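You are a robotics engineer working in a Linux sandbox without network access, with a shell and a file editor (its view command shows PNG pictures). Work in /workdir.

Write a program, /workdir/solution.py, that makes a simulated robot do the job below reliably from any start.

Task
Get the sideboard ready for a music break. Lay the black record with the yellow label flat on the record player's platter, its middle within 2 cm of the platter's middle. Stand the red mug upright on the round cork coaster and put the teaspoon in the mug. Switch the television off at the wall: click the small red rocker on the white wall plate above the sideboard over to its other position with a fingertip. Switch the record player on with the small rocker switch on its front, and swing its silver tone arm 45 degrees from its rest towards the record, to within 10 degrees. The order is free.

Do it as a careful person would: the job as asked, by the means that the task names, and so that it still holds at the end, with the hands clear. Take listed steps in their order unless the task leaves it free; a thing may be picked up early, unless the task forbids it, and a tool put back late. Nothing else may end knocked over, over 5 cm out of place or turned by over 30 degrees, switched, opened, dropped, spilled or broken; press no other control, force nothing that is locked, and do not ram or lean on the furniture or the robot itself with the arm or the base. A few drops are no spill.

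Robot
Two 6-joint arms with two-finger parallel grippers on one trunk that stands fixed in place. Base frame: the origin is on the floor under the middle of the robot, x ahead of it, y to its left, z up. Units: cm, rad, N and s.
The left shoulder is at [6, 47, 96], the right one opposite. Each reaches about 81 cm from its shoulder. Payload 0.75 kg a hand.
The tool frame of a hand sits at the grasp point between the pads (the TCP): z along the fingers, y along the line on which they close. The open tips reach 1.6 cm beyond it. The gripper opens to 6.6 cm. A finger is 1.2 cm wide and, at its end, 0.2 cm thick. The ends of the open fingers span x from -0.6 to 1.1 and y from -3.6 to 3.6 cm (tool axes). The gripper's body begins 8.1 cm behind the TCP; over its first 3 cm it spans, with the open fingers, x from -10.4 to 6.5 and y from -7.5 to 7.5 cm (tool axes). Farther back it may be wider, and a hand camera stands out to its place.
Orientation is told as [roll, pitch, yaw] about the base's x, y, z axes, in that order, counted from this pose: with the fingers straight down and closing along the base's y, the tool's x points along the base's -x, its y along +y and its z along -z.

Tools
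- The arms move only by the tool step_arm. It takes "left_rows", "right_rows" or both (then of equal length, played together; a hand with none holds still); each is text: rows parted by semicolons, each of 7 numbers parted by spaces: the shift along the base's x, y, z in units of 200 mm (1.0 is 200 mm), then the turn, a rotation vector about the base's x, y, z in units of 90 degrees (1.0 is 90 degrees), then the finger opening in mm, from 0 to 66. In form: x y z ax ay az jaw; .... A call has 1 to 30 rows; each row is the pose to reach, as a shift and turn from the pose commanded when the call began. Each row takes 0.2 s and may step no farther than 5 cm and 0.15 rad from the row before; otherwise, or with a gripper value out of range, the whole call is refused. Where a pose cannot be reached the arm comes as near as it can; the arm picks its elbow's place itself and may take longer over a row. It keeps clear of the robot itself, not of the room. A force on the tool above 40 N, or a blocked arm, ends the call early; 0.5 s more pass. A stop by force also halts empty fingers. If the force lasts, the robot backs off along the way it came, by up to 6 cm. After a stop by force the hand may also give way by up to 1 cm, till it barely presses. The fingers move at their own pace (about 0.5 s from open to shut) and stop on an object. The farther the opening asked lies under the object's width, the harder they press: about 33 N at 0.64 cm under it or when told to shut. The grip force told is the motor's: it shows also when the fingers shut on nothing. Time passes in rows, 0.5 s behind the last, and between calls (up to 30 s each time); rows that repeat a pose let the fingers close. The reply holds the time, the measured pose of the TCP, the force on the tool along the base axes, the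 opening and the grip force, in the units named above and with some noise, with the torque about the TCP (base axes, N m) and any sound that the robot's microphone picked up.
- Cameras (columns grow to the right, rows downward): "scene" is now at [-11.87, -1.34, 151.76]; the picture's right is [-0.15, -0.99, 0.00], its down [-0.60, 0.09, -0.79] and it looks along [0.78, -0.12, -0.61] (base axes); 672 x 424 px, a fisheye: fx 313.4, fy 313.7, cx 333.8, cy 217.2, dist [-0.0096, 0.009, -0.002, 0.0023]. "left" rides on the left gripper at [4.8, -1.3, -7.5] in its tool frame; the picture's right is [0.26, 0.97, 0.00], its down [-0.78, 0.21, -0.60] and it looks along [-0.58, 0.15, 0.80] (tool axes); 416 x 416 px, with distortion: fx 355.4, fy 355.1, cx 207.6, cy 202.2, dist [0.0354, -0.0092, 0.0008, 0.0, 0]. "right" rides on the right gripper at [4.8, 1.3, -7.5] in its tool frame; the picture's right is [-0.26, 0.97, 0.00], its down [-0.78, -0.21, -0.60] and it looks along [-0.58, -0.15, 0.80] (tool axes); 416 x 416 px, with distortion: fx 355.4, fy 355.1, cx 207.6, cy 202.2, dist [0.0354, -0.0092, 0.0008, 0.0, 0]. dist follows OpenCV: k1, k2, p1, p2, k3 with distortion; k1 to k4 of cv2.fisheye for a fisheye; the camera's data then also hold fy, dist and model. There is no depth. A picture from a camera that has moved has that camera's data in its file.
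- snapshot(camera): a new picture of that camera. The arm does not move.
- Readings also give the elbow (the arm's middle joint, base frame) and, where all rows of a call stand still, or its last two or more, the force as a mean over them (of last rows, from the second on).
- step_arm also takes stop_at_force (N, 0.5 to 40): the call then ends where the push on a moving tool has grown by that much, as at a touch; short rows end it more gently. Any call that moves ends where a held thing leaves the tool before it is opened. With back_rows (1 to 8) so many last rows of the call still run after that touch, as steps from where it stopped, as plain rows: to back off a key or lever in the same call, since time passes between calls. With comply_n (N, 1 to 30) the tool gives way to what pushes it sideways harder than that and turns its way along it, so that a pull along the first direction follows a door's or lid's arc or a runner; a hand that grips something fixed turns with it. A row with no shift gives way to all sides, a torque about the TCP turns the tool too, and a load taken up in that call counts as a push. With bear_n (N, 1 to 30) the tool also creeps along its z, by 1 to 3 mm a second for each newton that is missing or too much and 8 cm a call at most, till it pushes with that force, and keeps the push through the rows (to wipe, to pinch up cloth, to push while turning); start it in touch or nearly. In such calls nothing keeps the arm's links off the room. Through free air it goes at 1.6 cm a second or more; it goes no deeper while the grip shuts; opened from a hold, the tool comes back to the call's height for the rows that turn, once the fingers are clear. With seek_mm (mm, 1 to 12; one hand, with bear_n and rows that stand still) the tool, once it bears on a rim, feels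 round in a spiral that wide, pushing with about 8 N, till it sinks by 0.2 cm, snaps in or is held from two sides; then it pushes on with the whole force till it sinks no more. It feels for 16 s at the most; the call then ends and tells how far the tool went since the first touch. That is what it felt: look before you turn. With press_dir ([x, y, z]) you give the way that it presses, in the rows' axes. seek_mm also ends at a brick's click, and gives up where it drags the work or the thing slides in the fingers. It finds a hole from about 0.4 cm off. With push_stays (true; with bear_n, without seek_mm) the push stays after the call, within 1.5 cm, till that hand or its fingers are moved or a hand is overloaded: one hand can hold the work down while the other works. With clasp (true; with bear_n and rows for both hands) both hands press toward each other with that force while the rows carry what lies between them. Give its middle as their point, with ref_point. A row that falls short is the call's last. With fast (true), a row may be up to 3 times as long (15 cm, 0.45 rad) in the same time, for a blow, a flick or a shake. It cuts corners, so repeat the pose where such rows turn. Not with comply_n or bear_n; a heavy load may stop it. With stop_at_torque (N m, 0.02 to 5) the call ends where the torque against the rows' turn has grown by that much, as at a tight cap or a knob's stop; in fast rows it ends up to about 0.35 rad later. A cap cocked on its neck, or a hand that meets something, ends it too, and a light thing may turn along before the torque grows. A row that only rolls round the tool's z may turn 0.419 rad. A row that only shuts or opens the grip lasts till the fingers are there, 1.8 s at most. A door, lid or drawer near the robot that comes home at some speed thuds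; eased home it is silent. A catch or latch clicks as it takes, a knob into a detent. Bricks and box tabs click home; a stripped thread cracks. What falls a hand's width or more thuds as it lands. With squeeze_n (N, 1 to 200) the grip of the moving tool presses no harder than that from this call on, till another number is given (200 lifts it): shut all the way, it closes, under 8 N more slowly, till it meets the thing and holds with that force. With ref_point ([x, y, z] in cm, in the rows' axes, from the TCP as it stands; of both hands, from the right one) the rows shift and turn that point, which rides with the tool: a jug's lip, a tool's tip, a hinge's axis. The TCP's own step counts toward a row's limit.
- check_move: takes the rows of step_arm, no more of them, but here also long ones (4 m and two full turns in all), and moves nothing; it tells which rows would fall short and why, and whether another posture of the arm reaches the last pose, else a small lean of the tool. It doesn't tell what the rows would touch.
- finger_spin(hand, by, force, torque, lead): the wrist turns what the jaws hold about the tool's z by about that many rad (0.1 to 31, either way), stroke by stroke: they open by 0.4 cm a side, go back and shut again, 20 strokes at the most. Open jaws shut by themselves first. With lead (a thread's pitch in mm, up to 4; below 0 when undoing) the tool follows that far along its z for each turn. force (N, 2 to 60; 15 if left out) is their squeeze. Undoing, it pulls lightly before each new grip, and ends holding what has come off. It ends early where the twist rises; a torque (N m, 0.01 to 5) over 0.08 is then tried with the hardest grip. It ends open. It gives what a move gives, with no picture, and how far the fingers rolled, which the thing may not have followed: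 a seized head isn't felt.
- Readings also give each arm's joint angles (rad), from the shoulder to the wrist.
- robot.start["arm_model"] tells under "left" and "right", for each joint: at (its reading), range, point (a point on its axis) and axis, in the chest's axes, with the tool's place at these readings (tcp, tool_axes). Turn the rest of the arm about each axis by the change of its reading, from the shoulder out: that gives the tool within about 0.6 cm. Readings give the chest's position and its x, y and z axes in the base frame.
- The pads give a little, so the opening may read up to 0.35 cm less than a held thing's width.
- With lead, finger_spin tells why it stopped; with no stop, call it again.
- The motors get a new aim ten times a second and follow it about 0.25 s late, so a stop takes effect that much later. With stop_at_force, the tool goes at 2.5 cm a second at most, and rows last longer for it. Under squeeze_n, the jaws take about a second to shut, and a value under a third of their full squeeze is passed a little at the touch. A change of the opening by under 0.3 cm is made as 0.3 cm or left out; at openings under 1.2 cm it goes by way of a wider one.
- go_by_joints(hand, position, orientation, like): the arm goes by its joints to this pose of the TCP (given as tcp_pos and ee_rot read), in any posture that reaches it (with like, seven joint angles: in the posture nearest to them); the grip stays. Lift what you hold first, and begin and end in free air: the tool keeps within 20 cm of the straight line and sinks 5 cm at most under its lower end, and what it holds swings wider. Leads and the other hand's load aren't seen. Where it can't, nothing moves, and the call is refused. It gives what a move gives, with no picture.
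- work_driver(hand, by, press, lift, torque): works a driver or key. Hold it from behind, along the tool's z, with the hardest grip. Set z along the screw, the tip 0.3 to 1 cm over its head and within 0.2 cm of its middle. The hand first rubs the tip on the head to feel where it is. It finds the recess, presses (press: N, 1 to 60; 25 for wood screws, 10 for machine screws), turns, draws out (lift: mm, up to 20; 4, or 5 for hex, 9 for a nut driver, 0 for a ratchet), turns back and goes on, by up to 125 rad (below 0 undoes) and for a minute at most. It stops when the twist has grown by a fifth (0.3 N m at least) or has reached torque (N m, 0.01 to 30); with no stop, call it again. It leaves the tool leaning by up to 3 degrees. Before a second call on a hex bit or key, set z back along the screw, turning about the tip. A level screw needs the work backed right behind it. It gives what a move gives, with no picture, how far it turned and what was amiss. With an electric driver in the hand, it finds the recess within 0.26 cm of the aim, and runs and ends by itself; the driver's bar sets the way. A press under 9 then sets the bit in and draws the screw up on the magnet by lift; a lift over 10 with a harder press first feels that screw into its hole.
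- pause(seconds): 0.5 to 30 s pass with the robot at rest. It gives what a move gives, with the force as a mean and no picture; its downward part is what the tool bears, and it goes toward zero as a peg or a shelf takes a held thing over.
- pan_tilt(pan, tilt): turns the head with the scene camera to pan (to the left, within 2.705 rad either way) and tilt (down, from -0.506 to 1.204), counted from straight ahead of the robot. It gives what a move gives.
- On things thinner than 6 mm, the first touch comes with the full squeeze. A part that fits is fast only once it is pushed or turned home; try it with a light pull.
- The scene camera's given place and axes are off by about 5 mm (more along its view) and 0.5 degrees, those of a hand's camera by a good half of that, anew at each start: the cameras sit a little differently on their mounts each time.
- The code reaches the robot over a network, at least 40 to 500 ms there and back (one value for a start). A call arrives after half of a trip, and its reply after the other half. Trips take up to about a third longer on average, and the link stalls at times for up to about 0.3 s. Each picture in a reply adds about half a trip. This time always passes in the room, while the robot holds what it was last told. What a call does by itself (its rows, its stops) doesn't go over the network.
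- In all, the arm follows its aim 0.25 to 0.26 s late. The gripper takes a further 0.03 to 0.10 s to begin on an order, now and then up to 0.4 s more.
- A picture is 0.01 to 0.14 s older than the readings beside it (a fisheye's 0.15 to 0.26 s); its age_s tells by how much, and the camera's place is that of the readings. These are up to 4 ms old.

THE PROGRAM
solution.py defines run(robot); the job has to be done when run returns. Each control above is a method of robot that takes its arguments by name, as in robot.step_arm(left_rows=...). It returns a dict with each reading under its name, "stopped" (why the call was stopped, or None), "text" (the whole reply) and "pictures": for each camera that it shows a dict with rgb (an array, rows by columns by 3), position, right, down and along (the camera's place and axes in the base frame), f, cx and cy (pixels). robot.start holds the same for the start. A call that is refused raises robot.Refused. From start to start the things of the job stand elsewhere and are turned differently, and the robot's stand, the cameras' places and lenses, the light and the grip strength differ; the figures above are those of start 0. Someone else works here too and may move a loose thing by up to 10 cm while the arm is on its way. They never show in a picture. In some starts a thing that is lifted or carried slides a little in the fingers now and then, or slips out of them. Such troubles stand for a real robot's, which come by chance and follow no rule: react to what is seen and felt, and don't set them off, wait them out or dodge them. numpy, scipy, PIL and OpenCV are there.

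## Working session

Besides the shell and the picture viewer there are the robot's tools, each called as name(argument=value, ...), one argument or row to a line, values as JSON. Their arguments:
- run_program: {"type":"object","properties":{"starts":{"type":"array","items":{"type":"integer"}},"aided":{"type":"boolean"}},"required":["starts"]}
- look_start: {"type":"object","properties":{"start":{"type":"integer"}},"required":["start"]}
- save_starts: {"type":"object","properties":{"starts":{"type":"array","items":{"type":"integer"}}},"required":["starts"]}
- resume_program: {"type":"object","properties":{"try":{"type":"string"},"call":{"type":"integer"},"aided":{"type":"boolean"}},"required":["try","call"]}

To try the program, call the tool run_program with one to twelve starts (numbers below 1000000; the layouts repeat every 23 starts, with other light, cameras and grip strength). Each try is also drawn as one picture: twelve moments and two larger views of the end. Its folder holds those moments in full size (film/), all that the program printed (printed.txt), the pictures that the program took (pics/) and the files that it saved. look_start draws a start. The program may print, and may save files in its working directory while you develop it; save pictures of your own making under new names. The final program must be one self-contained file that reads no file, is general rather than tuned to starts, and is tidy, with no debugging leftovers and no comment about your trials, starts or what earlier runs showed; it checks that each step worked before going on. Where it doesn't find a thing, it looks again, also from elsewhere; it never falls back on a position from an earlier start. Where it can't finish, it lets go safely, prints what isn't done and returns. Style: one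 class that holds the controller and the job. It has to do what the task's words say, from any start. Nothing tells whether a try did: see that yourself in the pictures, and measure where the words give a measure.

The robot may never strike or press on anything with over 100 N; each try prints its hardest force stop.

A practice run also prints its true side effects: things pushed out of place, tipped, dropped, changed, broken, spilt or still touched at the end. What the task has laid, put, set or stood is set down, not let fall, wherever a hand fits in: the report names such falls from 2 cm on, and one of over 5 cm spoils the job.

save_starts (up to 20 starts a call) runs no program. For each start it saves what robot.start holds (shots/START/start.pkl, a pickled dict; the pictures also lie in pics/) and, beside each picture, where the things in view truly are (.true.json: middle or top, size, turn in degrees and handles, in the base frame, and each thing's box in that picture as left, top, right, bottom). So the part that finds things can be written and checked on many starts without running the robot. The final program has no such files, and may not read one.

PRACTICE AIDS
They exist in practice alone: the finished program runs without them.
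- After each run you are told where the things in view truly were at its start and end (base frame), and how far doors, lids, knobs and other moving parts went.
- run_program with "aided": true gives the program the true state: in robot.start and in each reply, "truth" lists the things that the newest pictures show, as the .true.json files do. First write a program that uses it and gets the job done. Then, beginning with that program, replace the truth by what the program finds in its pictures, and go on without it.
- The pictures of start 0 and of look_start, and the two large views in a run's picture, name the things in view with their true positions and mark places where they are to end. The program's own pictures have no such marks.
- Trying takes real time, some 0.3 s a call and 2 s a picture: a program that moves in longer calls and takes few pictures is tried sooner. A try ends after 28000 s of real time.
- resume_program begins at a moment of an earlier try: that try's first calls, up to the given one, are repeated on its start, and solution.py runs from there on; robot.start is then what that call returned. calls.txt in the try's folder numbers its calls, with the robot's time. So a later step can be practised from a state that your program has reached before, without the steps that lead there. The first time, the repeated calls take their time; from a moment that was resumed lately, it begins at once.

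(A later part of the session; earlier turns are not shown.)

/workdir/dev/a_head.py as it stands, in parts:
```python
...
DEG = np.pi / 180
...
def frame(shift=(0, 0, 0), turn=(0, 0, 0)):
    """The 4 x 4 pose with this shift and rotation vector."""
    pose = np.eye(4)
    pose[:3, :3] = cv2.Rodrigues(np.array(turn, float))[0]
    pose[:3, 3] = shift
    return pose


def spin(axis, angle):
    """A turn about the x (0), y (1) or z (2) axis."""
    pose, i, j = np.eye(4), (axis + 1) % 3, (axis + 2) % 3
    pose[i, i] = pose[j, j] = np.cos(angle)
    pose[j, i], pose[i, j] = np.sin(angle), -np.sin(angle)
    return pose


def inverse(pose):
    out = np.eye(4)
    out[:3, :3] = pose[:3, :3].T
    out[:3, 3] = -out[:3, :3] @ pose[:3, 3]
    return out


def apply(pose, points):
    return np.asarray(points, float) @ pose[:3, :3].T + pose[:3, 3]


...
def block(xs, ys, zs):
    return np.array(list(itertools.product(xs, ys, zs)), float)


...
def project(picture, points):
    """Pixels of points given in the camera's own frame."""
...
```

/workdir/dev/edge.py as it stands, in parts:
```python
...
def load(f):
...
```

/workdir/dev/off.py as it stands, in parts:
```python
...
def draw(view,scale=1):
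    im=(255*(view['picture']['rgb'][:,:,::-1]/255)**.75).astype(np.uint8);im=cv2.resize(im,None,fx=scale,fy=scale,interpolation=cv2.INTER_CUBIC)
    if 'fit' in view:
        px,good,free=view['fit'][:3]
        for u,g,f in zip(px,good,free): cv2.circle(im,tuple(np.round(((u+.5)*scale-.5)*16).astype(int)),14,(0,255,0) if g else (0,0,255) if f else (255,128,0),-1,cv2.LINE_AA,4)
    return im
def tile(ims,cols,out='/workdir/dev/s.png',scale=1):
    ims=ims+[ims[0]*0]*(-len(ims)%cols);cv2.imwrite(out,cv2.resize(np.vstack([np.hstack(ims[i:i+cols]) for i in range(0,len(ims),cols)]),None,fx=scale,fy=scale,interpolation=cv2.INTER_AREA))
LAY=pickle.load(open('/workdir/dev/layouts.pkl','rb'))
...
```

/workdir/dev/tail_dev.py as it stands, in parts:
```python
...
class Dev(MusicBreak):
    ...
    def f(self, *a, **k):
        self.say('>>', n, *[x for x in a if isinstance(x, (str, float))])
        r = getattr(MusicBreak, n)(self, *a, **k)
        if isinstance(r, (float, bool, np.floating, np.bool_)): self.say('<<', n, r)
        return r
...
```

View /workdir/runs/008_start3/film.png

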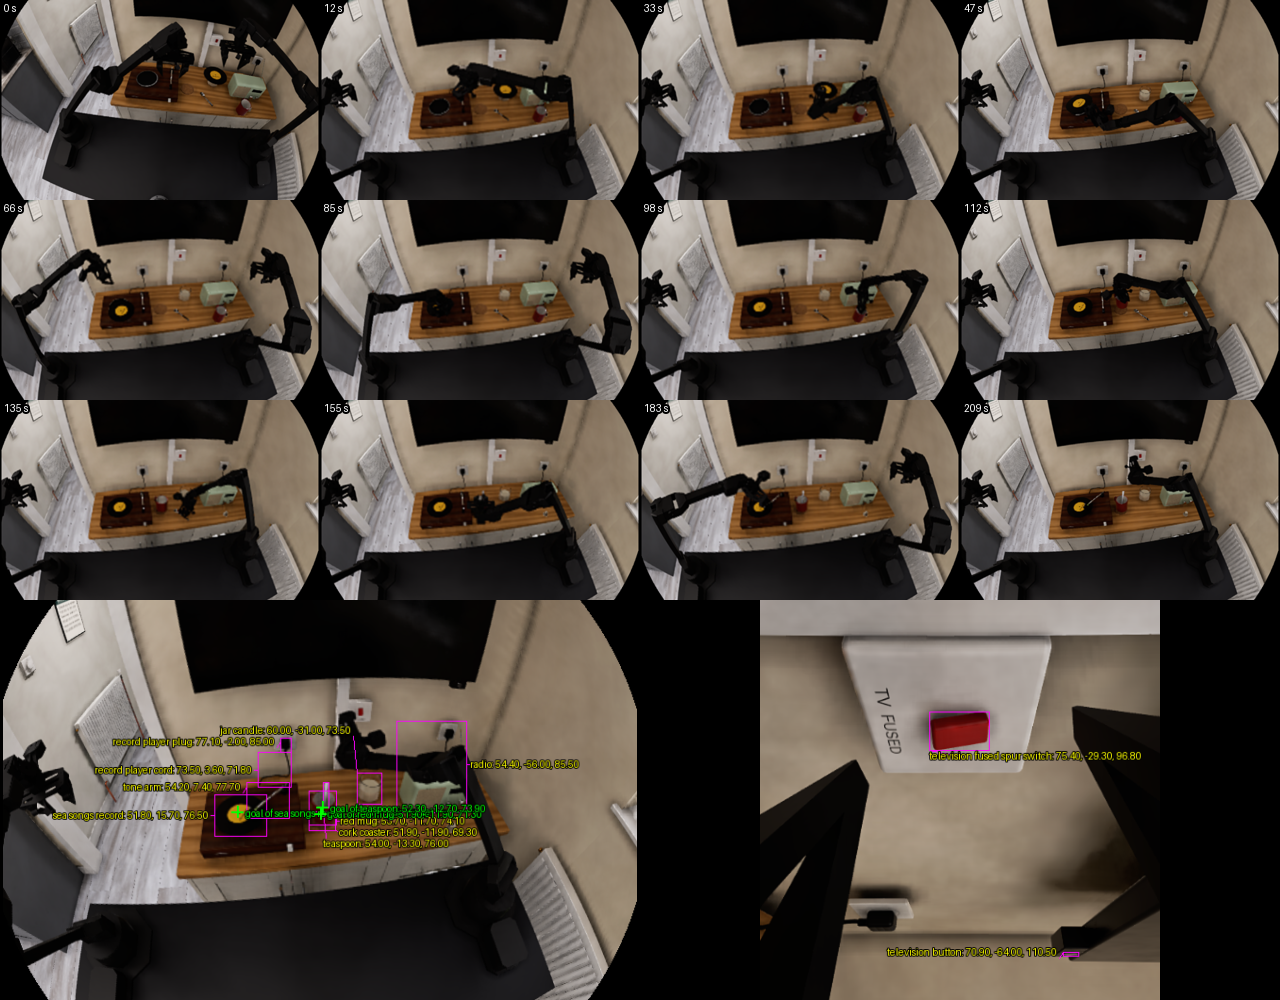

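```bash
cd /workdir/dev; cat > vw.py <<'E'
"vw.py run cols scale views..: draws the last fit of each logged view"
from off import *
L=pickle.load(open(f'/workdir/runs/{sys.argv[1]}/log.pkl','rb'));ims=[]
for k in map(int,sys.argv[4:]):
    v=L['views'][k];w={'picture':v['picture']}
    if v['fits']: w['fit']=v['fits'][-1]['fit']
    im=draw(w,float(sys.argv[3]));cv2.putText(im,str(k),(4,18),0,.6,(0,255,255),2);ims.append(im)
H=max(i.shape[0] for i in ims);W=max(i.shape[1] for i in ims)
tile([np.pad(i,((0,H-i.shape[0]),(0,W-i.shape[1]),(0,0))) for i in ims],int(sys.argv[2]))
E
python vw.py 008_start3 3 1.2 10 11 13 14 15 28; python - <<'E'
import pickle
L=pickle.load(open('/workdir/runs/008_start3/log.pkl','rb'))
for i in (22,23,99,100): print(L['log'][i][2]['text'],'\n')
print(L['log'][99][2].keys())
for e in ('left','right'): print({k:v for k,v in L['start']['pictures'][e].items() if k!='rgb'})
E
```

```text
t: 50.8
left_tcp_pos: [30.47, 54.63, 111.53]
left_ee_rot: [-0.002, -0.459, 0.3]
left_ft_force: [3.3, 0.7, 1.4]
left_ft_torque: [0.0, 0.03, 0.01]
left_gripper_width: 6.6
left_grasp_force: 0.0
left_joint angles: [-0.305, -0.623, 0.0, 2.005, 0.005, 1.3, -0.007]
left_elbow: [-6.1, 43.2, 123.8]
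right_tcp_pos: [41.61, 10.06, 78.71]
right_ee_rot: [1.164, -0.031, -0.956]
right_ft_force: [-8.1, -14.2, 10.7]
right_ft_torque: [0.45, -0.95, -0.3]
right_gripper_width: 0.45
right_grasp_force: 28.9
right_joint angles: [1.157, 1.019, 0.0, 1.285, 1.131, -0.565, 0.716]
right_elbow: [17.49, -20.7, 106.71]
right joints allow a turn about the tool's z of: [2.269, -3.665]
chest position: [-0.02, -0.02, 95.98]
chest axes: [[1.0, 0.0, 0.0001], [0.0, 1.0, 0.0], [-0.0001, 0.0, 1.0]]
head pan, tilt: [-0.152, 0.848] 

t: 52.3
left_tcp_pos: [30.47, 54.63, 111.53]
left_ee_rot: [-0.002, -0.459, 0.3]
left_ft_force: [2.7, -0.1, 1.5]
left_mean force: [2.63, 0.48, 0.49]
left_ft_torque: [-0.02, -0.01, 0.03]
left_gripper_width: 6.6
left_grasp_force: 0.1
left_joint angles: [-0.305, -0.625, 0.0, 2.005, 0.005, 1.3, -0.007]
left_elbow: [-6.1, 43.2, 123.8]
right_tcp_pos: [41.51, 10.12, 78.63]
right_ee_rot: [1.161, -0.03, -0.951]
right_ft_force: [0.1, -0.4, -1.1]
right_mean force: [-0.53, -0.13, -0.41]
right_ft_torque: [0.02, -0.21, -0.08]
right_gripper_width: 1.77
right_grasp_force: 0.2
right_joint angles: [1.157, 1.019, 0.0, 1.285, 1.131, -0.559, 0.714]
right_elbow: [17.51, -20.81, 106.7]
right joints allow a turn about the tool's z of: [2.443, -3.665]
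chest position: [-0.01, -0.02, 95.98]
chest axes: [[1.0, 0.0, 0.0], [0.0, 1.0, 0.0], [0.0, 0.0, 1.0]]
head pan, tilt: [-0.152, 0.848] 

t: 203.7
left_tcp_pos: [30.4, 54.54, 111.36]
left_ee_rot: [-0.002, -0.45, 0.295]
left_ft_force: [5.0, 1.8, 1.7]
left_ft_torque: [-0.05, 0.07, -0.04]
left_gripper_width: 6.6
left_grasp_force: 0.0
left_joint angles: [-0.304, -0.621, 0.0, 2.009, 0.007, 1.306, -0.01]
left_elbow: [-5.99, 43.2, 123.89]
right_tcp_pos: [73.11, -29.01, 98.63]
right_ee_rot: [-2.887, -1.456, 2.887]
right_ft_force: [-27.1, -6.5, 4.4]
right_ft_torque: [-0.02, -0.33, -0.14]
right_gripper_width: 0.0
right_grasp_force: 0.1
right_joint angles: [0.363, 0.791, 0.0, 1.363, 0.525, -0.773, -0.466]
right_elbow: [29.8, -37.91, 112.9]
right joints allow a turn about the tool's z of: [3.491, -2.443]
chest position: [-0.04, -0.02, 95.98]
chest axes: [[1.0, 0.0, 0.0003], [0.0, 1.0, 0.0], [-0.0003, 0.0, 1.0]]
head pan, tilt: [-0.152, 0.848] 

t: 205.6
left_tcp_pos: [30.39, 54.54, 111.36]
left_ee_rot: [-0.002, -0.45, 0.297]
left_ft_force: [4.6, 0.9, 1.4]
left_ft_torque: [-0.08, 0.03, -0.02]
left_gripper_width: 6.6
left_grasp_force: 0.1
left_joint angles: [-0.304, -0.621, 0.0, 2.009, 0.007, 1.304, -0.01]
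left_elbow: [-6.1, 43.21, 123.91]
right_tcp_pos: [67.68, -28.78, 97.0]
right_ee_rot: [-2.702, -1.471, 2.707]
right_ft_force: [17.2, 6.1, -8.9]
right_ft_torque: [0.02, 0.43, 0.11]
right_gripper_width: 0.0
right_grasp_force: 0.1
right_joint angles: [0.408, 0.681, 0.0, 1.637, 0.515, -0.911, -0.415]
right_elbow: [27.6, -37.69, 115.59]
right joints allow a turn about the tool's z of: [3.316, -2.618]
chest position: [-0.01, -0.02, 95.98]
chest axes: [[1.0, 0.0, 0.0], [0.0, 1.0, 0.0], [0.0, 0.0, 1.0]]
head pan, tilt: [-0.152, 0.848] 

dict_keys(['stopped', 'text', 't', 'left_tcp_pos', 'left_ee_rot', 'left_ft_force', 'left_ft_torque', 'left_gripper_width', 'left_grasp_force', 'left_joint angles', 'left_elbow', 'right_tcp_pos', 'right_ee_rot', 'right_ft_force', 'right_ft_torque', 'right_gripper_width', 'right_grasp_force', 'right_joint angles', 'right_elbow', "right joints allow a turn about the tool's z of", 'chest position', 'chest axes', 'head pan, tilt', 'truth'])
{'position': array([ 24.16,  -1.36, 113.53]), 'right': array([-0.2524,  0.9675,  0.0131]), 'down': array([0.7806, 0.1957, 0.5935]), 'along': array([ 0.5717,  0.1601, -0.8047]), 'f': 355.4, 'cx': 207.6, 'cy': 202.2, 'fy': 355.1, 'dist': array([ 0.0354, -0.0092,  0.0008,  0.    ,  0.    ]), 'model': 'radial', 'age_s': 0.039}
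{'position': array([ 28.97, -23.49, 118.19]), 'right': array([ 0.2534,  0.9673, -0.0078]), 'down': array([ 0.7804, -0.1996,  0.5927]), 'along': array([ 0.5717, -0.1563, -0.8054]), 'f': 355.4, 'cx': 207.6, 'cy': 202.2, 'fy': 355.1, 'dist': array([ 0.0354, -0.0092,  0.0008,  0.    ,  0.    ]), 'model': 'radial', 'age_s': 0.044}
```

View /workdir/dev/s.png

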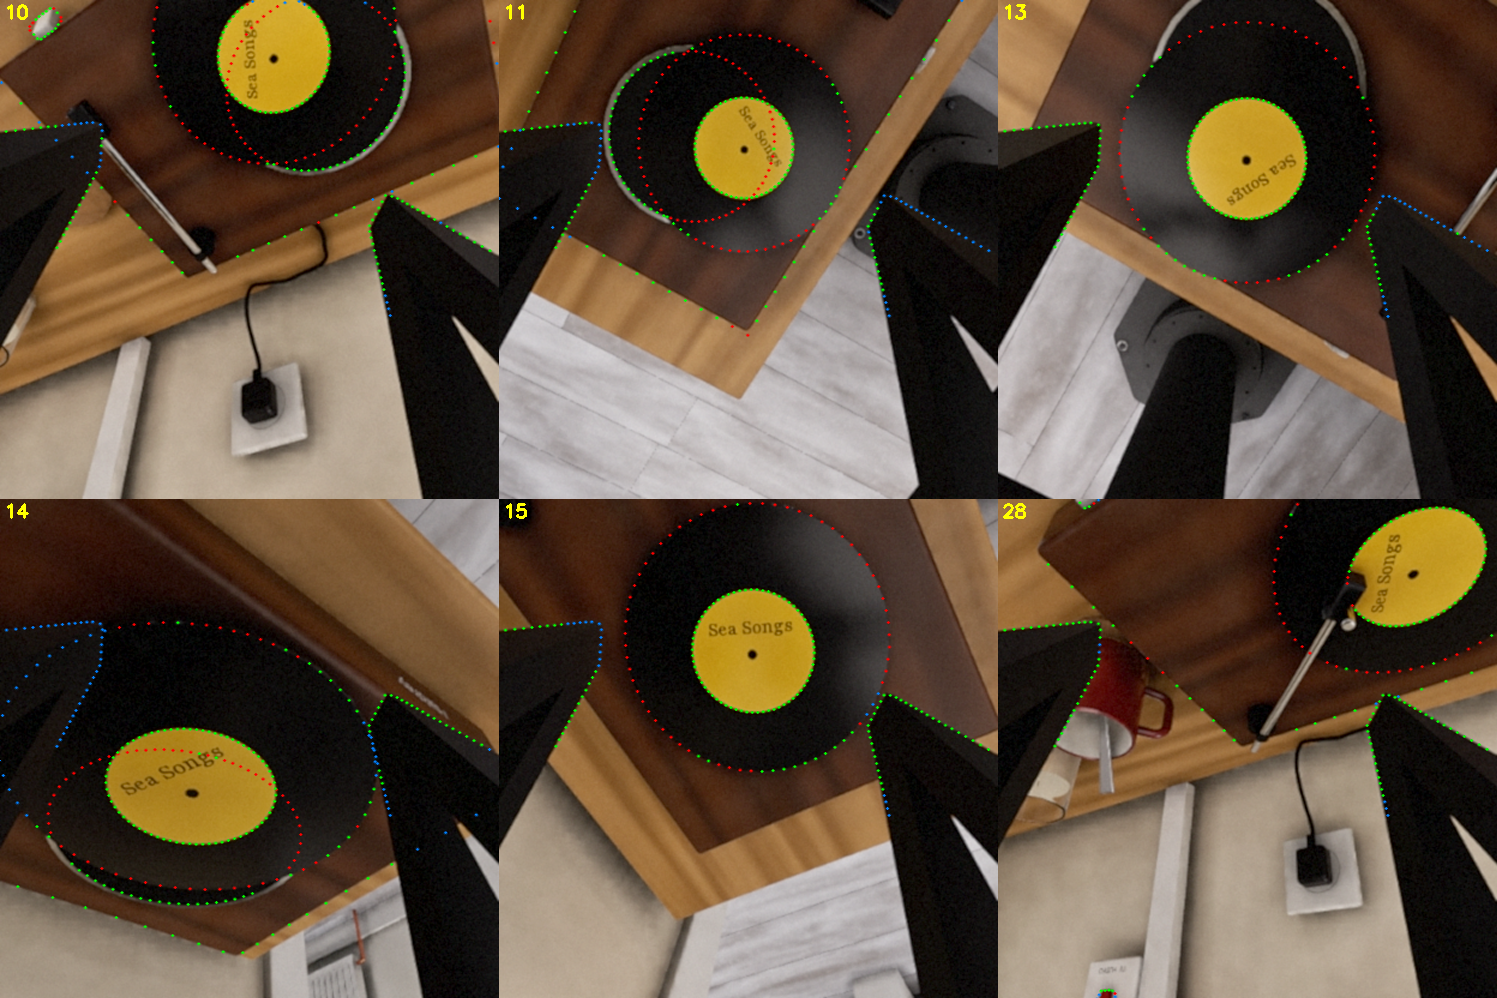

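```bash
cd /workdir/dev; cat > /tmp/r.py <<'E'
import sys;sys.path.insert(0,'/workdir/dev')
from off import *
L=pickle.load(open('/workdir/runs/008_start3/log.pkl','rb'));ims=[]
for k,name in ((29,'wall rocker'),(30,'wall rocker'),(31,'wall rocker'),(25,'player rocker'),(3,'player rocker'),(10,'player rocker')):
    v=L['views'][k];f=v['fits'][-1];w={'picture':v['picture'],'fit':f['fit']}
    c=project(v['picture'],apply(inverse(f['poses'][v['eye']+' camera']),f['poses'][name][:3,3]))
    im=np.pad(draw(w,5),((250,250),(250,250),(0,0)));x,y=(c*5).astype(int)+250
    ims.append(im[y-250:y+250,x-250:x+250]);print(k,(f['poses'][v['eye']+' camera'][:3,3]-f['poses'][name][:3,3]).round(1),f['poses'][name][:3,3])
tile(ims,3)
print(LAY[3]['television fused spur switch']);print([ (k,v) for k,v in LAY[3].items() if 'player' in k])
E
python /tmp/r.py
```

```text
29 [-11.7 -11.7   4.7] [ 74.78 -29.34  97.08]
30 [-15.3   0.8  -5.1] [ 75.19 -29.32  97.03]
31 [-12.   12.1  -0.1] [ 75.15 -29.33  97.03]
25 [  0.1 -12.5  26.8] [38.82 -0.07 72.42]
3 [-2.6  8.3 37. ] [38.94  0.05 72.4 ]
10 [-0.4 17.6 36.2] [38.96 -0.23 72.39]
{'name': 'television fused spur switch', 'centre': [75.4, -29.3, 96.8], 'handles': [[75.0, -29.3, 96.7]], 'moves': 'turns', 'axis': [0.0, -1.0, 0.0], 'pivot': [75.5, -29.3, 96.8], 'now': 12.0, 'shut_open': [-12.0, 12.0]}
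[('record player platter', {'name': 'record player platter', 'top': [52.4, 16.0, 76.4], 'size': [5.0, 5.0], 'yaw': 90.0}), ('record player switch', {'name': 'record player switch', 'centre': [38.9, 0.0, 72.4], 'handles': [[38.5, 0.0, 72.5]], 'moves': 'turns', 'axis': [0.0, -1.0, 0.0], 'pivot': [39.0, 0.0, 72.4], 'now': -12.0, 'shut_open': [-12.0, 12.0]}), ('record player', {'name': 'record player', 'centre': [52.4, 12.0, 72.9], 'size': [34.0, 26.0, 7.8], 'yaw': -90.0, 'tilt': 0, 'foot_top_z': [69.0, 76.8], 'box': [261, 139, 377, 217]})]
```

View /workdir/dev/s.png

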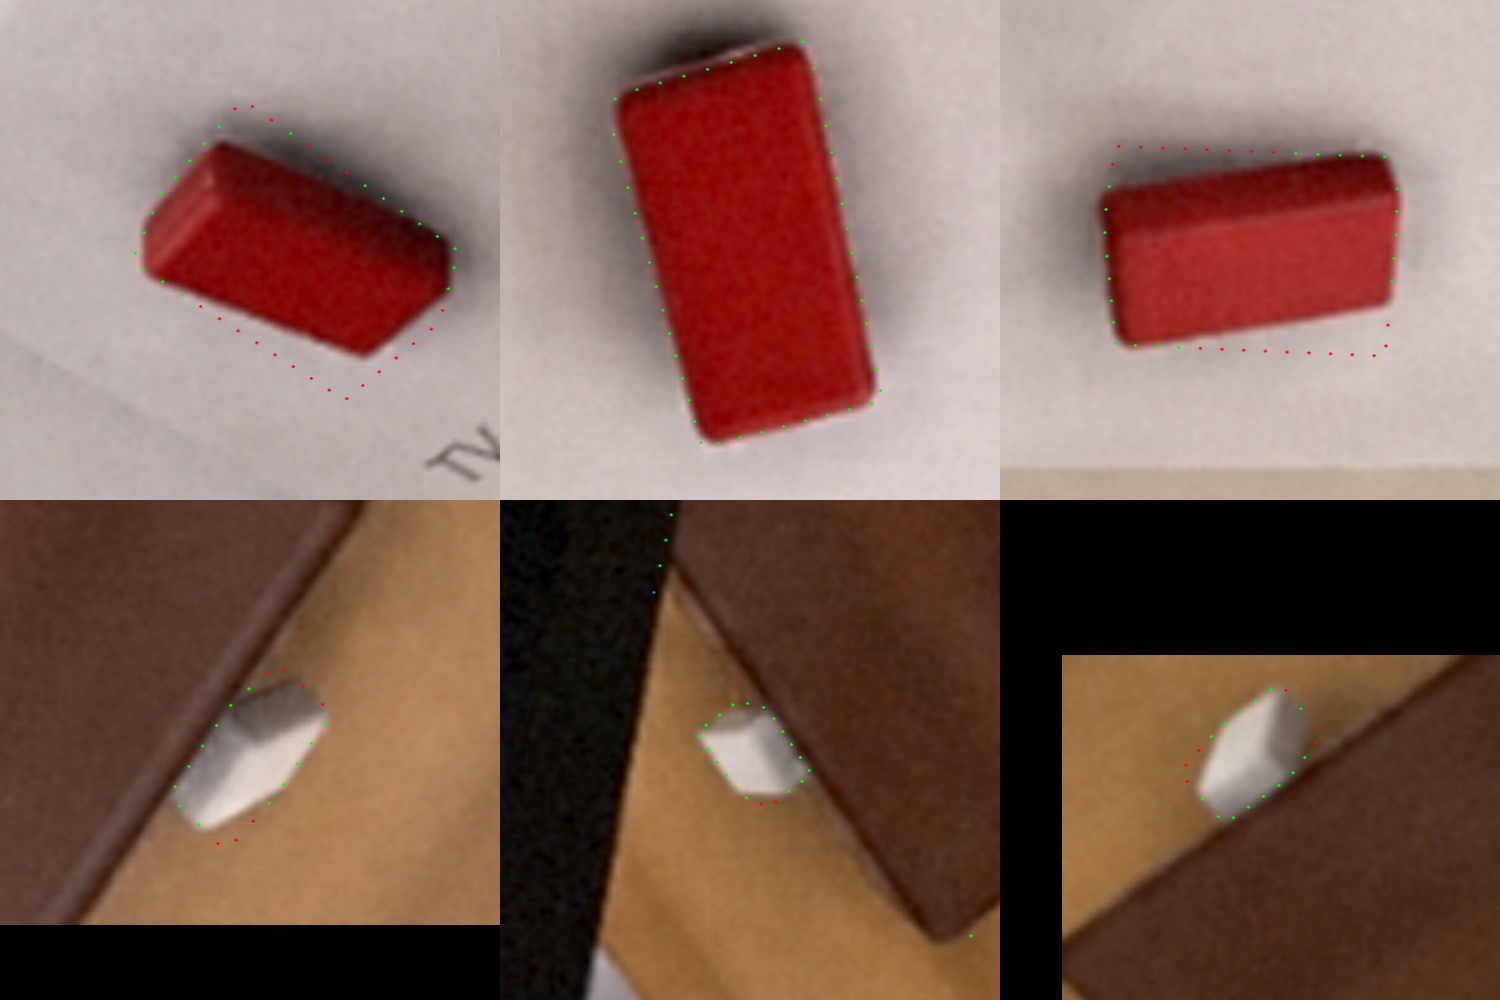

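```bash
cd /workdir/dev; cat > /tmp/r2.py <<'E'
import sys;sys.path.insert(0,'/workdir/dev')
from off import *
from scipy.optimize import least_squares
L=pickle.load(open('/workdir/runs/008_start3/log.pkl','rb'))
def contour(v,name,c):
    rgb=v['picture']['rgb'].astype(np.float32);S=6
    x,y=c.astype(int);r=50;pad=np.pad(rgb,((r,r),(r,r),(0,0)),'edge')[y:y+2*r,x:x+2*r];pad=cv2.resize(pad,None,fx=S,fy=S,interpolation=cv2.INTER_CUBIC)
    if name=='wall rocker': f=(pad[...,0]-pad[...,1])/(pad[...,0]+pad[...,1]+10)>0.3
    else: f=(pad[...,2]+5)/(pad[...,0]+5)>0.68;f&=pad[...,2]>50
    n,lab=cv2.connectedComponents(f.astype(np.uint8));l=lab[r*S,r*S]
    cs=max(cv2.findContours((lab==l).astype(np.uint8),0,1)[0],key=len)[:,0].astype(float)
    return (cs[::4]+.5)/S-.5+[x-r,y-r]
for name,piv,vs in (('wall rocker',[75.5,-29.3,96.8],((29,-12),(30,-12),(31,12))),('player rocker',[39,0,72.4],((25,12),(3,12),(10,12)))):
    D=[]
    for k,lean in vs:
        v=L['views'][k];f=v['fits'][-1];cam=f['poses'][v['eye']+' camera']
        c=project(v['picture'],apply(inverse(cam),f['poses'][name][:3,3]));D.append((v,cam,lean,contour(v,name,c)))
    def res(p,D=D,leans=None):
        out=[]
        for i,(v,cam,lean,cs) in enumerate(D):
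            B=block((p[0],p[1]),(-p[2],p[2]),(-p[3],p[3]))
            px=project(v['picture'],apply(inverse(cam)@frame(piv)@spin(1,(lean if leans is None else leans[i])*DEG),B))+p[4+2*i:6+2*i]
            E=ConvexHull(px).equations;out.append((cs@E[:,:2].T+E[:,2]).max(1));out.append(p[4+2*i:6+2*i]*.02)
        return np.concatenate(out)
    r=least_squares(res,[-.5,.2,.7,1.2]+[0]*6,loss='soft_l1',f_scale=.5);print(name,r.x,np.std(r.fun))
    r2=least_squares(lambda q:res(np.r_[r.x[:4],q[:6]],leans=q[6:]),np.r_[r.x[4:],0,0,0],loss='soft_l1',f_scale=.5);print(r2.x[6:])
E
python /tmp/r2.py
```

```text
wall rocker [ -1.45  -0.85   0.74   1.29   1.9  -11.64   1.34   4.06  -1.12 -12.29] 0.5423812493734171
[-10.69  -8.53  10.92]
player rocker [  0.82   1.42   0.71   1.31  13.35  14.21  -9.11   7.77 -12.38  -9.27] 0.502015441618682
[11.69 12.28 12.32]
```

```bash
cd /workdir/dev; python vw.py 008_start3 4 1.0 5 16 17 18 20 4 21 22 23 25 7 8
```

```text
(no output)
```

View /workdir/dev/s.png

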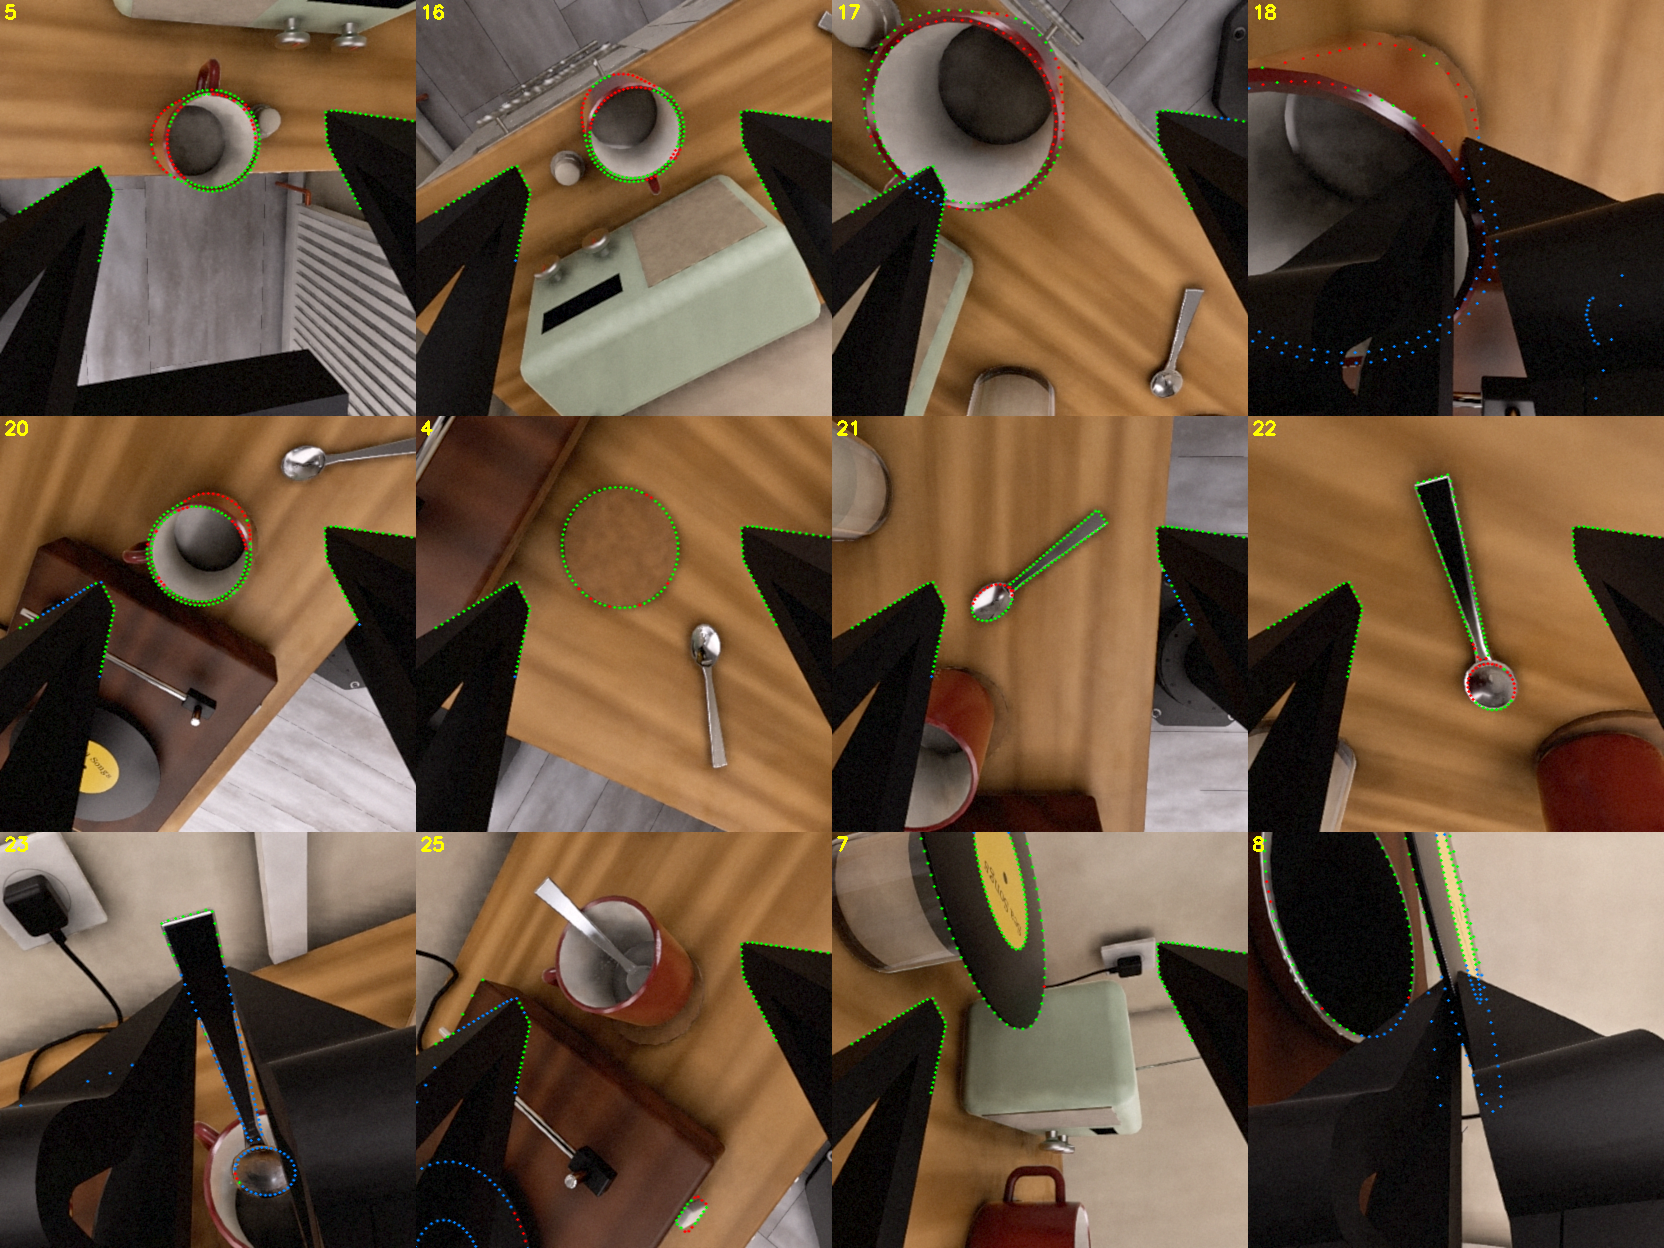

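```bash
cd /workdir/dev; export OMP_NUM_THREADS=1 OPENBLAS_NUM_THREADS=1; python - <<'E'
import pickle
LAY=pickle.load(open('layouts.pkl','rb'))
for k,v in LAY[3].items(): print({a:b for a,b in v.items() if a!='box'})
import numpy as np
for s in range(23):
    T=LAY[s];o=np.array(T['sea songs record']['centre'])-[60,-31,78.1]
    m=T['red mug'];c=np.array(m['centre'][:2])-1.65*np.array([np.cos(np.radians(m['yaw'])),np.sin(np.radians(m['yaw']))])
    print(s,o[:2].round(),'mug',(c-o[:2]).round(),m['yaw'],'coaster',(np.array(T['cork coaster']['centre'][:2])-o[:2]).round(),'spoon',(np.array(T['teaspoon']['centre'][:2])-o[:2]).round(),T['teaspoon']['yaw']+90,[ (np.array(v['centre'])-o).round().tolist() for k,v in T.items() if 'caps' in k or 'shaker' in k])
E
time python o4.py
```

```text
{'name': 'sea songs record', 'centre': [60.0, -31.0, 78.1], 'size': [17.2, 17.2, 0.2], 'yaw': 90.0, 'tilt': 0, 'foot_top_z': [78.0, 78.2]}
{'name': 'record player platter', 'top': [52.4, 16.0, 76.4], 'size': [5.0, 5.0], 'yaw': 90.0}
{'name': 'red mug', 'centre': [39.5, -50.4, 73.5], 'size': [11.3, 8.0, 9.0], 'yaw': -7.0, 'tilt': 0, 'foot_top_z': [69.0, 78.0], 'handles': [[44.5, -51.0, 73.9]]}
{'name': 'cork coaster', 'centre': [51.9, -11.9, 69.3], 'size': [9.4, 9.4, 0.6], 'yaw': 4.0, 'tilt': 0, 'foot_top_z': [69.0, 69.6]}
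{'name': 'teaspoon', 'centre': [44.8, -25.1, 69.3], 'size': [2.4, 13.0, 0.7], 'yaw': -52.0, 'tilt': 0, 'foot_top_z': [69.0, 69.7]}
{'name': 'television fused spur switch', 'centre': [75.4, -29.3, 96.8], 'handles': [[75.0, -29.3, 96.7]], 'moves': 'turns', 'axis': [0.0, -1.0, 0.0], 'pivot': [75.5, -29.3, 96.8], 'now': 12.0, 'shut_open': [-12.0, 12.0]}
{'name': 'record player switch', 'centre': [38.9, 0.0, 72.4], 'handles': [[38.5, 0.0, 72.5]], 'moves': 'turns', 'axis': [0.0, -1.0, 0.0], 'pivot': [39.0, 0.0, 72.4], 'now': -12.0, 'shut_open': [-12.0, 12.0]}
{'name': 'tone arm', 'centre': [50.9, 0.0, 77.7], 'handles': [[45.4, 0.0, 79.3]], 'moves': 'turns', 'axis': [0.0, 0.0, -1.0], 'pivot': [60.9, 0.0, 77.0], 'now': 0.0, 'shut_open': [0.0, 55.0]}
{'name': 'platter', 'centre': [52.4, 16.0, 75.8], 'moves': 'turns', 'axis': [0.0, 0.0, 1.0], 'pivot': [52.4, 16.0, 75.2], 'now': 0.0, 'shut_open': [0.0, 360.0]}
{'name': 'record player', 'centre': [52.4, 12.0, 72.9], 'size': [34.0, 26.0, 7.8], 'yaw': -90.0, 'tilt': 0, 'foot_top_z': [69.0, 76.8]}
{'name': 'radio', 'centre': [54.4, -56.0, 85.5], 'size': [26.0, 11.0, 33.1], 'yaw': -90.0, 'tilt': 0, 'foot_top_z': [69.0, 102.1]}
{'name': 'jar candle', 'centre': [60.0, -31.0, 73.5], 'size': [8.0, 8.0, 9.0], 'yaw': 90.0, 'tilt': 0, 'foot_top_z': [69.0, 78.0]}
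{'name': 'volume dial', 'centre': [47.4, -59.0, 73.5], 'handles': [[47.1, -59.0, 73.5]], 'moves': 'turns', 'axis': [1.0, 0.0, 0.0], 'pivot': [48.9, -59.0, 73.5], 'now': 0.0, 'shut_open': [0.0, 240.0]}
0 [0. 0.] mug [ 39. -42.] -25.0 coaster [ 65. -14.] spoon [ 41. -33.] -12.0 []
1 [ 5. -5.] mug [ 43. -29.] -68.0 coaster [ 57. -15.] spoon [ 41. -16.] 15.0 []
2 [ 0. 20.] mug [ 40. -49.] -176.0 coaster [ 62. -12.] spoon [ 44. -27.] 113.0 []
3 [0. 0.] mug [ 38. -50.] -7.0 coaster [ 52. -12.] spoon [ 45. -25.] 38.0 []
4 [0. 0.] mug [ 39. -47.] 53.0 coaster [ 52. -16.] spoon [ 45. -27.] -23.0 [[40.0, -58.0, 70.0]]
5 [0. 0.] mug [ 42. -45.] -91.0 coaster [ 52. -15.] spoon [ 41. -35.] -8.0 []
6 [5. 0.] mug [ 42. -40.] -88.0 coaster [ 53. -15.] spoon [ 41. -27.] 93.0 []
7 [5. 0.] mug [ 41. -45.] -134.0 coaster [ 58. -14.] spoon [ 41. -29.] 129.0 []
8 [0. 0.] mug [ 40. -43.] 1.0 coaster [ 52. -16.] spoon [ 40. -31.] -1.0 []
9 [0. 0.] mug [ 41. -33.] 146.0 coaster [ 61. -19.] spoon [ 45. -14.] 154.0 []
10 [0. 0.] mug [ 38. -46.] -85.0 coaster [ 63. -13.] spoon [ 48. -24.] 269.0 []
11 [0. 0.] mug [ 38. -46.] -94.0 coaster [ 66. -13.] spoon [ 38. -26.] -56.0 [[40.0, -58.0, 70.0]]
12 [0. 0.] mug [ 41. -45.] -165.0 coaster [ 58. -20.] spoon [ 44. -21.] 172.0 []
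13 [0. 0.] mug [ 45. -35.] -172.0 coaster [ 63. -14.] spoon [ 45. -25.] 208.0 []
14 [0. 0.] mug [ 38. -43.] -21.0 coaster [ 62. -17.] spoon [ 48. -16.] -84.0 []
15 [5. 0.] mug [ 43. -46.] -166.0 coaster [ 58. -13.] spoon [ 38. -31.] -61.0 []
16 [0. 0.] mug [ 38. -45.] -98.0 coaster [ 56. -17.] spoon [ 46. -27.] 103.0 []
17 [0. 5.] mug [ 39. -37.] -42.0 coaster [ 65. -18.] spoon [ 46. -21.] -38.0 []
18 [0. 0.] mug [ 42. -42.] -164.0 coaster [ 67. -20.] spoon [ 40. -19.] 51.0 []
19 [0. 0.] mug [ 41. -42.] -121.0 coaster [ 63. -18.] spoon [ 40. -16.] 104.0 []
20 [5. 0.] mug [ 41. -40.] 104.0 coaster [ 54. -19.] spoon [ 40. -22.] 232.0 []
21 [0. 5.] mug [ 38. -44.] -47.0 coaster [ 60. -20.] spoon [ 45. -26.] -47.0 []
22 [0. 5.] mug [ 41. -45.] 113.0 coaster [ 52. -12.] spoon [ 47. -28.] 161.0 [[40.0, -58.0, 70.0]]
[ 30.03 -57.16 111.14]
0 rec r az-30 t83>az35 t64 1.2 mug r az-130 t34>az-0 t34 2.8 spo r az-12 t0>az0 t72 2.1
1 rec r az-50 t78>az20 t64 1.3 mug r az22 t10>az60 t10 2.9 spo r az15 t12>az60 t60 3.0
2 rec l az-40 t78>az30 t64 1.2 aside [51.4  0. ] mug r az-41 t22>az15 t22 2.6, mug l az-75 t34>az-45 t34 3.1 aside [43.4  0. ] spo r az113 t0>az75 t0 2.8, None
3 rec r az-30 t83>az35 t64 1.2 mug r az128 t10>az150 t10 3.0 spo r az38 t0>az-15 t72 2.2
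4 rec r az-30 t83>az35 t64 1.2 mug r az-112 t10>az-90 t10 3.0 spo r az-23 t12>az75 t60 3.0
5 rec r az-30 t87>az35 t64 1.2 mug r az-1 t10>az45 t10 3.1 spo r az-8 t0>az90 t72 2.2
6 rec r az-30 t83>az35 t64 1.1 mug r az17 t10>az60 t10 3.0 spo r az93 t12>az-15 t60 3.0
7 rec r az-20 t83>az35 t64 1.1 mug r az76 t34>az75 t34 2.9 spo r az129 t0>az-0 t72 2.2
8 rec r az-30 t83>az35 t64 1.2 mug r az-104 t10>az-75 t10 3.0 spo r az-1 t0>az75 t72 2.2
9 rec r az-40 t78>az30 t64 1.1 mug r az-4 t10>az60 t10 3.0 spo r az154 t0>az30 t72 2.2
10 rec r az-30 t83>az35 t64 1.2 mug r az-100 t34>az-15 t34 2.9 spo r az-91 t12>az75 t60 2.9
11 rec r az-30 t83>az35 t64 1.2 mug r az-94 t34>az15 t34 2.9 spo r az-56 t12>az60 t60 2.8
12 rec r az-30 t83>az35 t64 1.2 mug r az-15 t10>az30 t10 3.1 spo r az172 t0>az15 t72 2.3
13 rec r az-30 t83>az35 t64 1.2 mug r az-127 t34>az-15 t34 2.9 spo r az-152 t0>az30 t84 2.2
14 rec r az-30 t83>az35 t64 1.2 mug r az-111 t22>az-30 t22 2.9 spo r az-84 t0>az45 t72 2.1
15 rec r az-20 t83>az35 t64 1.1 mug r az44 t34>az60 t34 2.9 spo r az-61 t12>az60 t60 3.0
16 rec r az-30 t83>az35 t64 1.2 mug r az-143 t10>az-75 t10 3.0 spo r az103 t12>az-30 t60 3.0
17 rec r az-30 t83>az40 t58 0.8 mug r az-57 t34>az30 t34 2.9 spo r az-38 t12>az-0 t60 2.8
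18 rec r az-30 t83>az35 t64 1.2 mug r az-59 t34>az15 t34 3.0 spo r az51 t0>az-15 t72 2.2
19 rec r az-30 t83>az35 t64 1.2 mug r az-46 t22>az30 t22 3.0 spo r az104 t12>az-15 t60 3.0
20 rec r az-30 t87>az35 t64 1.1 mug r az-31 t10>az-15 t10 3.0 spo r az-128 t0>az15 t72 2.3
21 rec r az-20 t83>az40 t58 0.9 mug r az88 t10>az75 t10 2.8 spo r az-47 t24>az60 t48 3.2
22 rec r az-20 t83>az40 t58 0.9 mug r az-37 t10>az15 t10 3.0 spo r az161 t0>az60 t72 2.3
real	0m40.758s
user	1m17.304s
sys	0m0.502s
```

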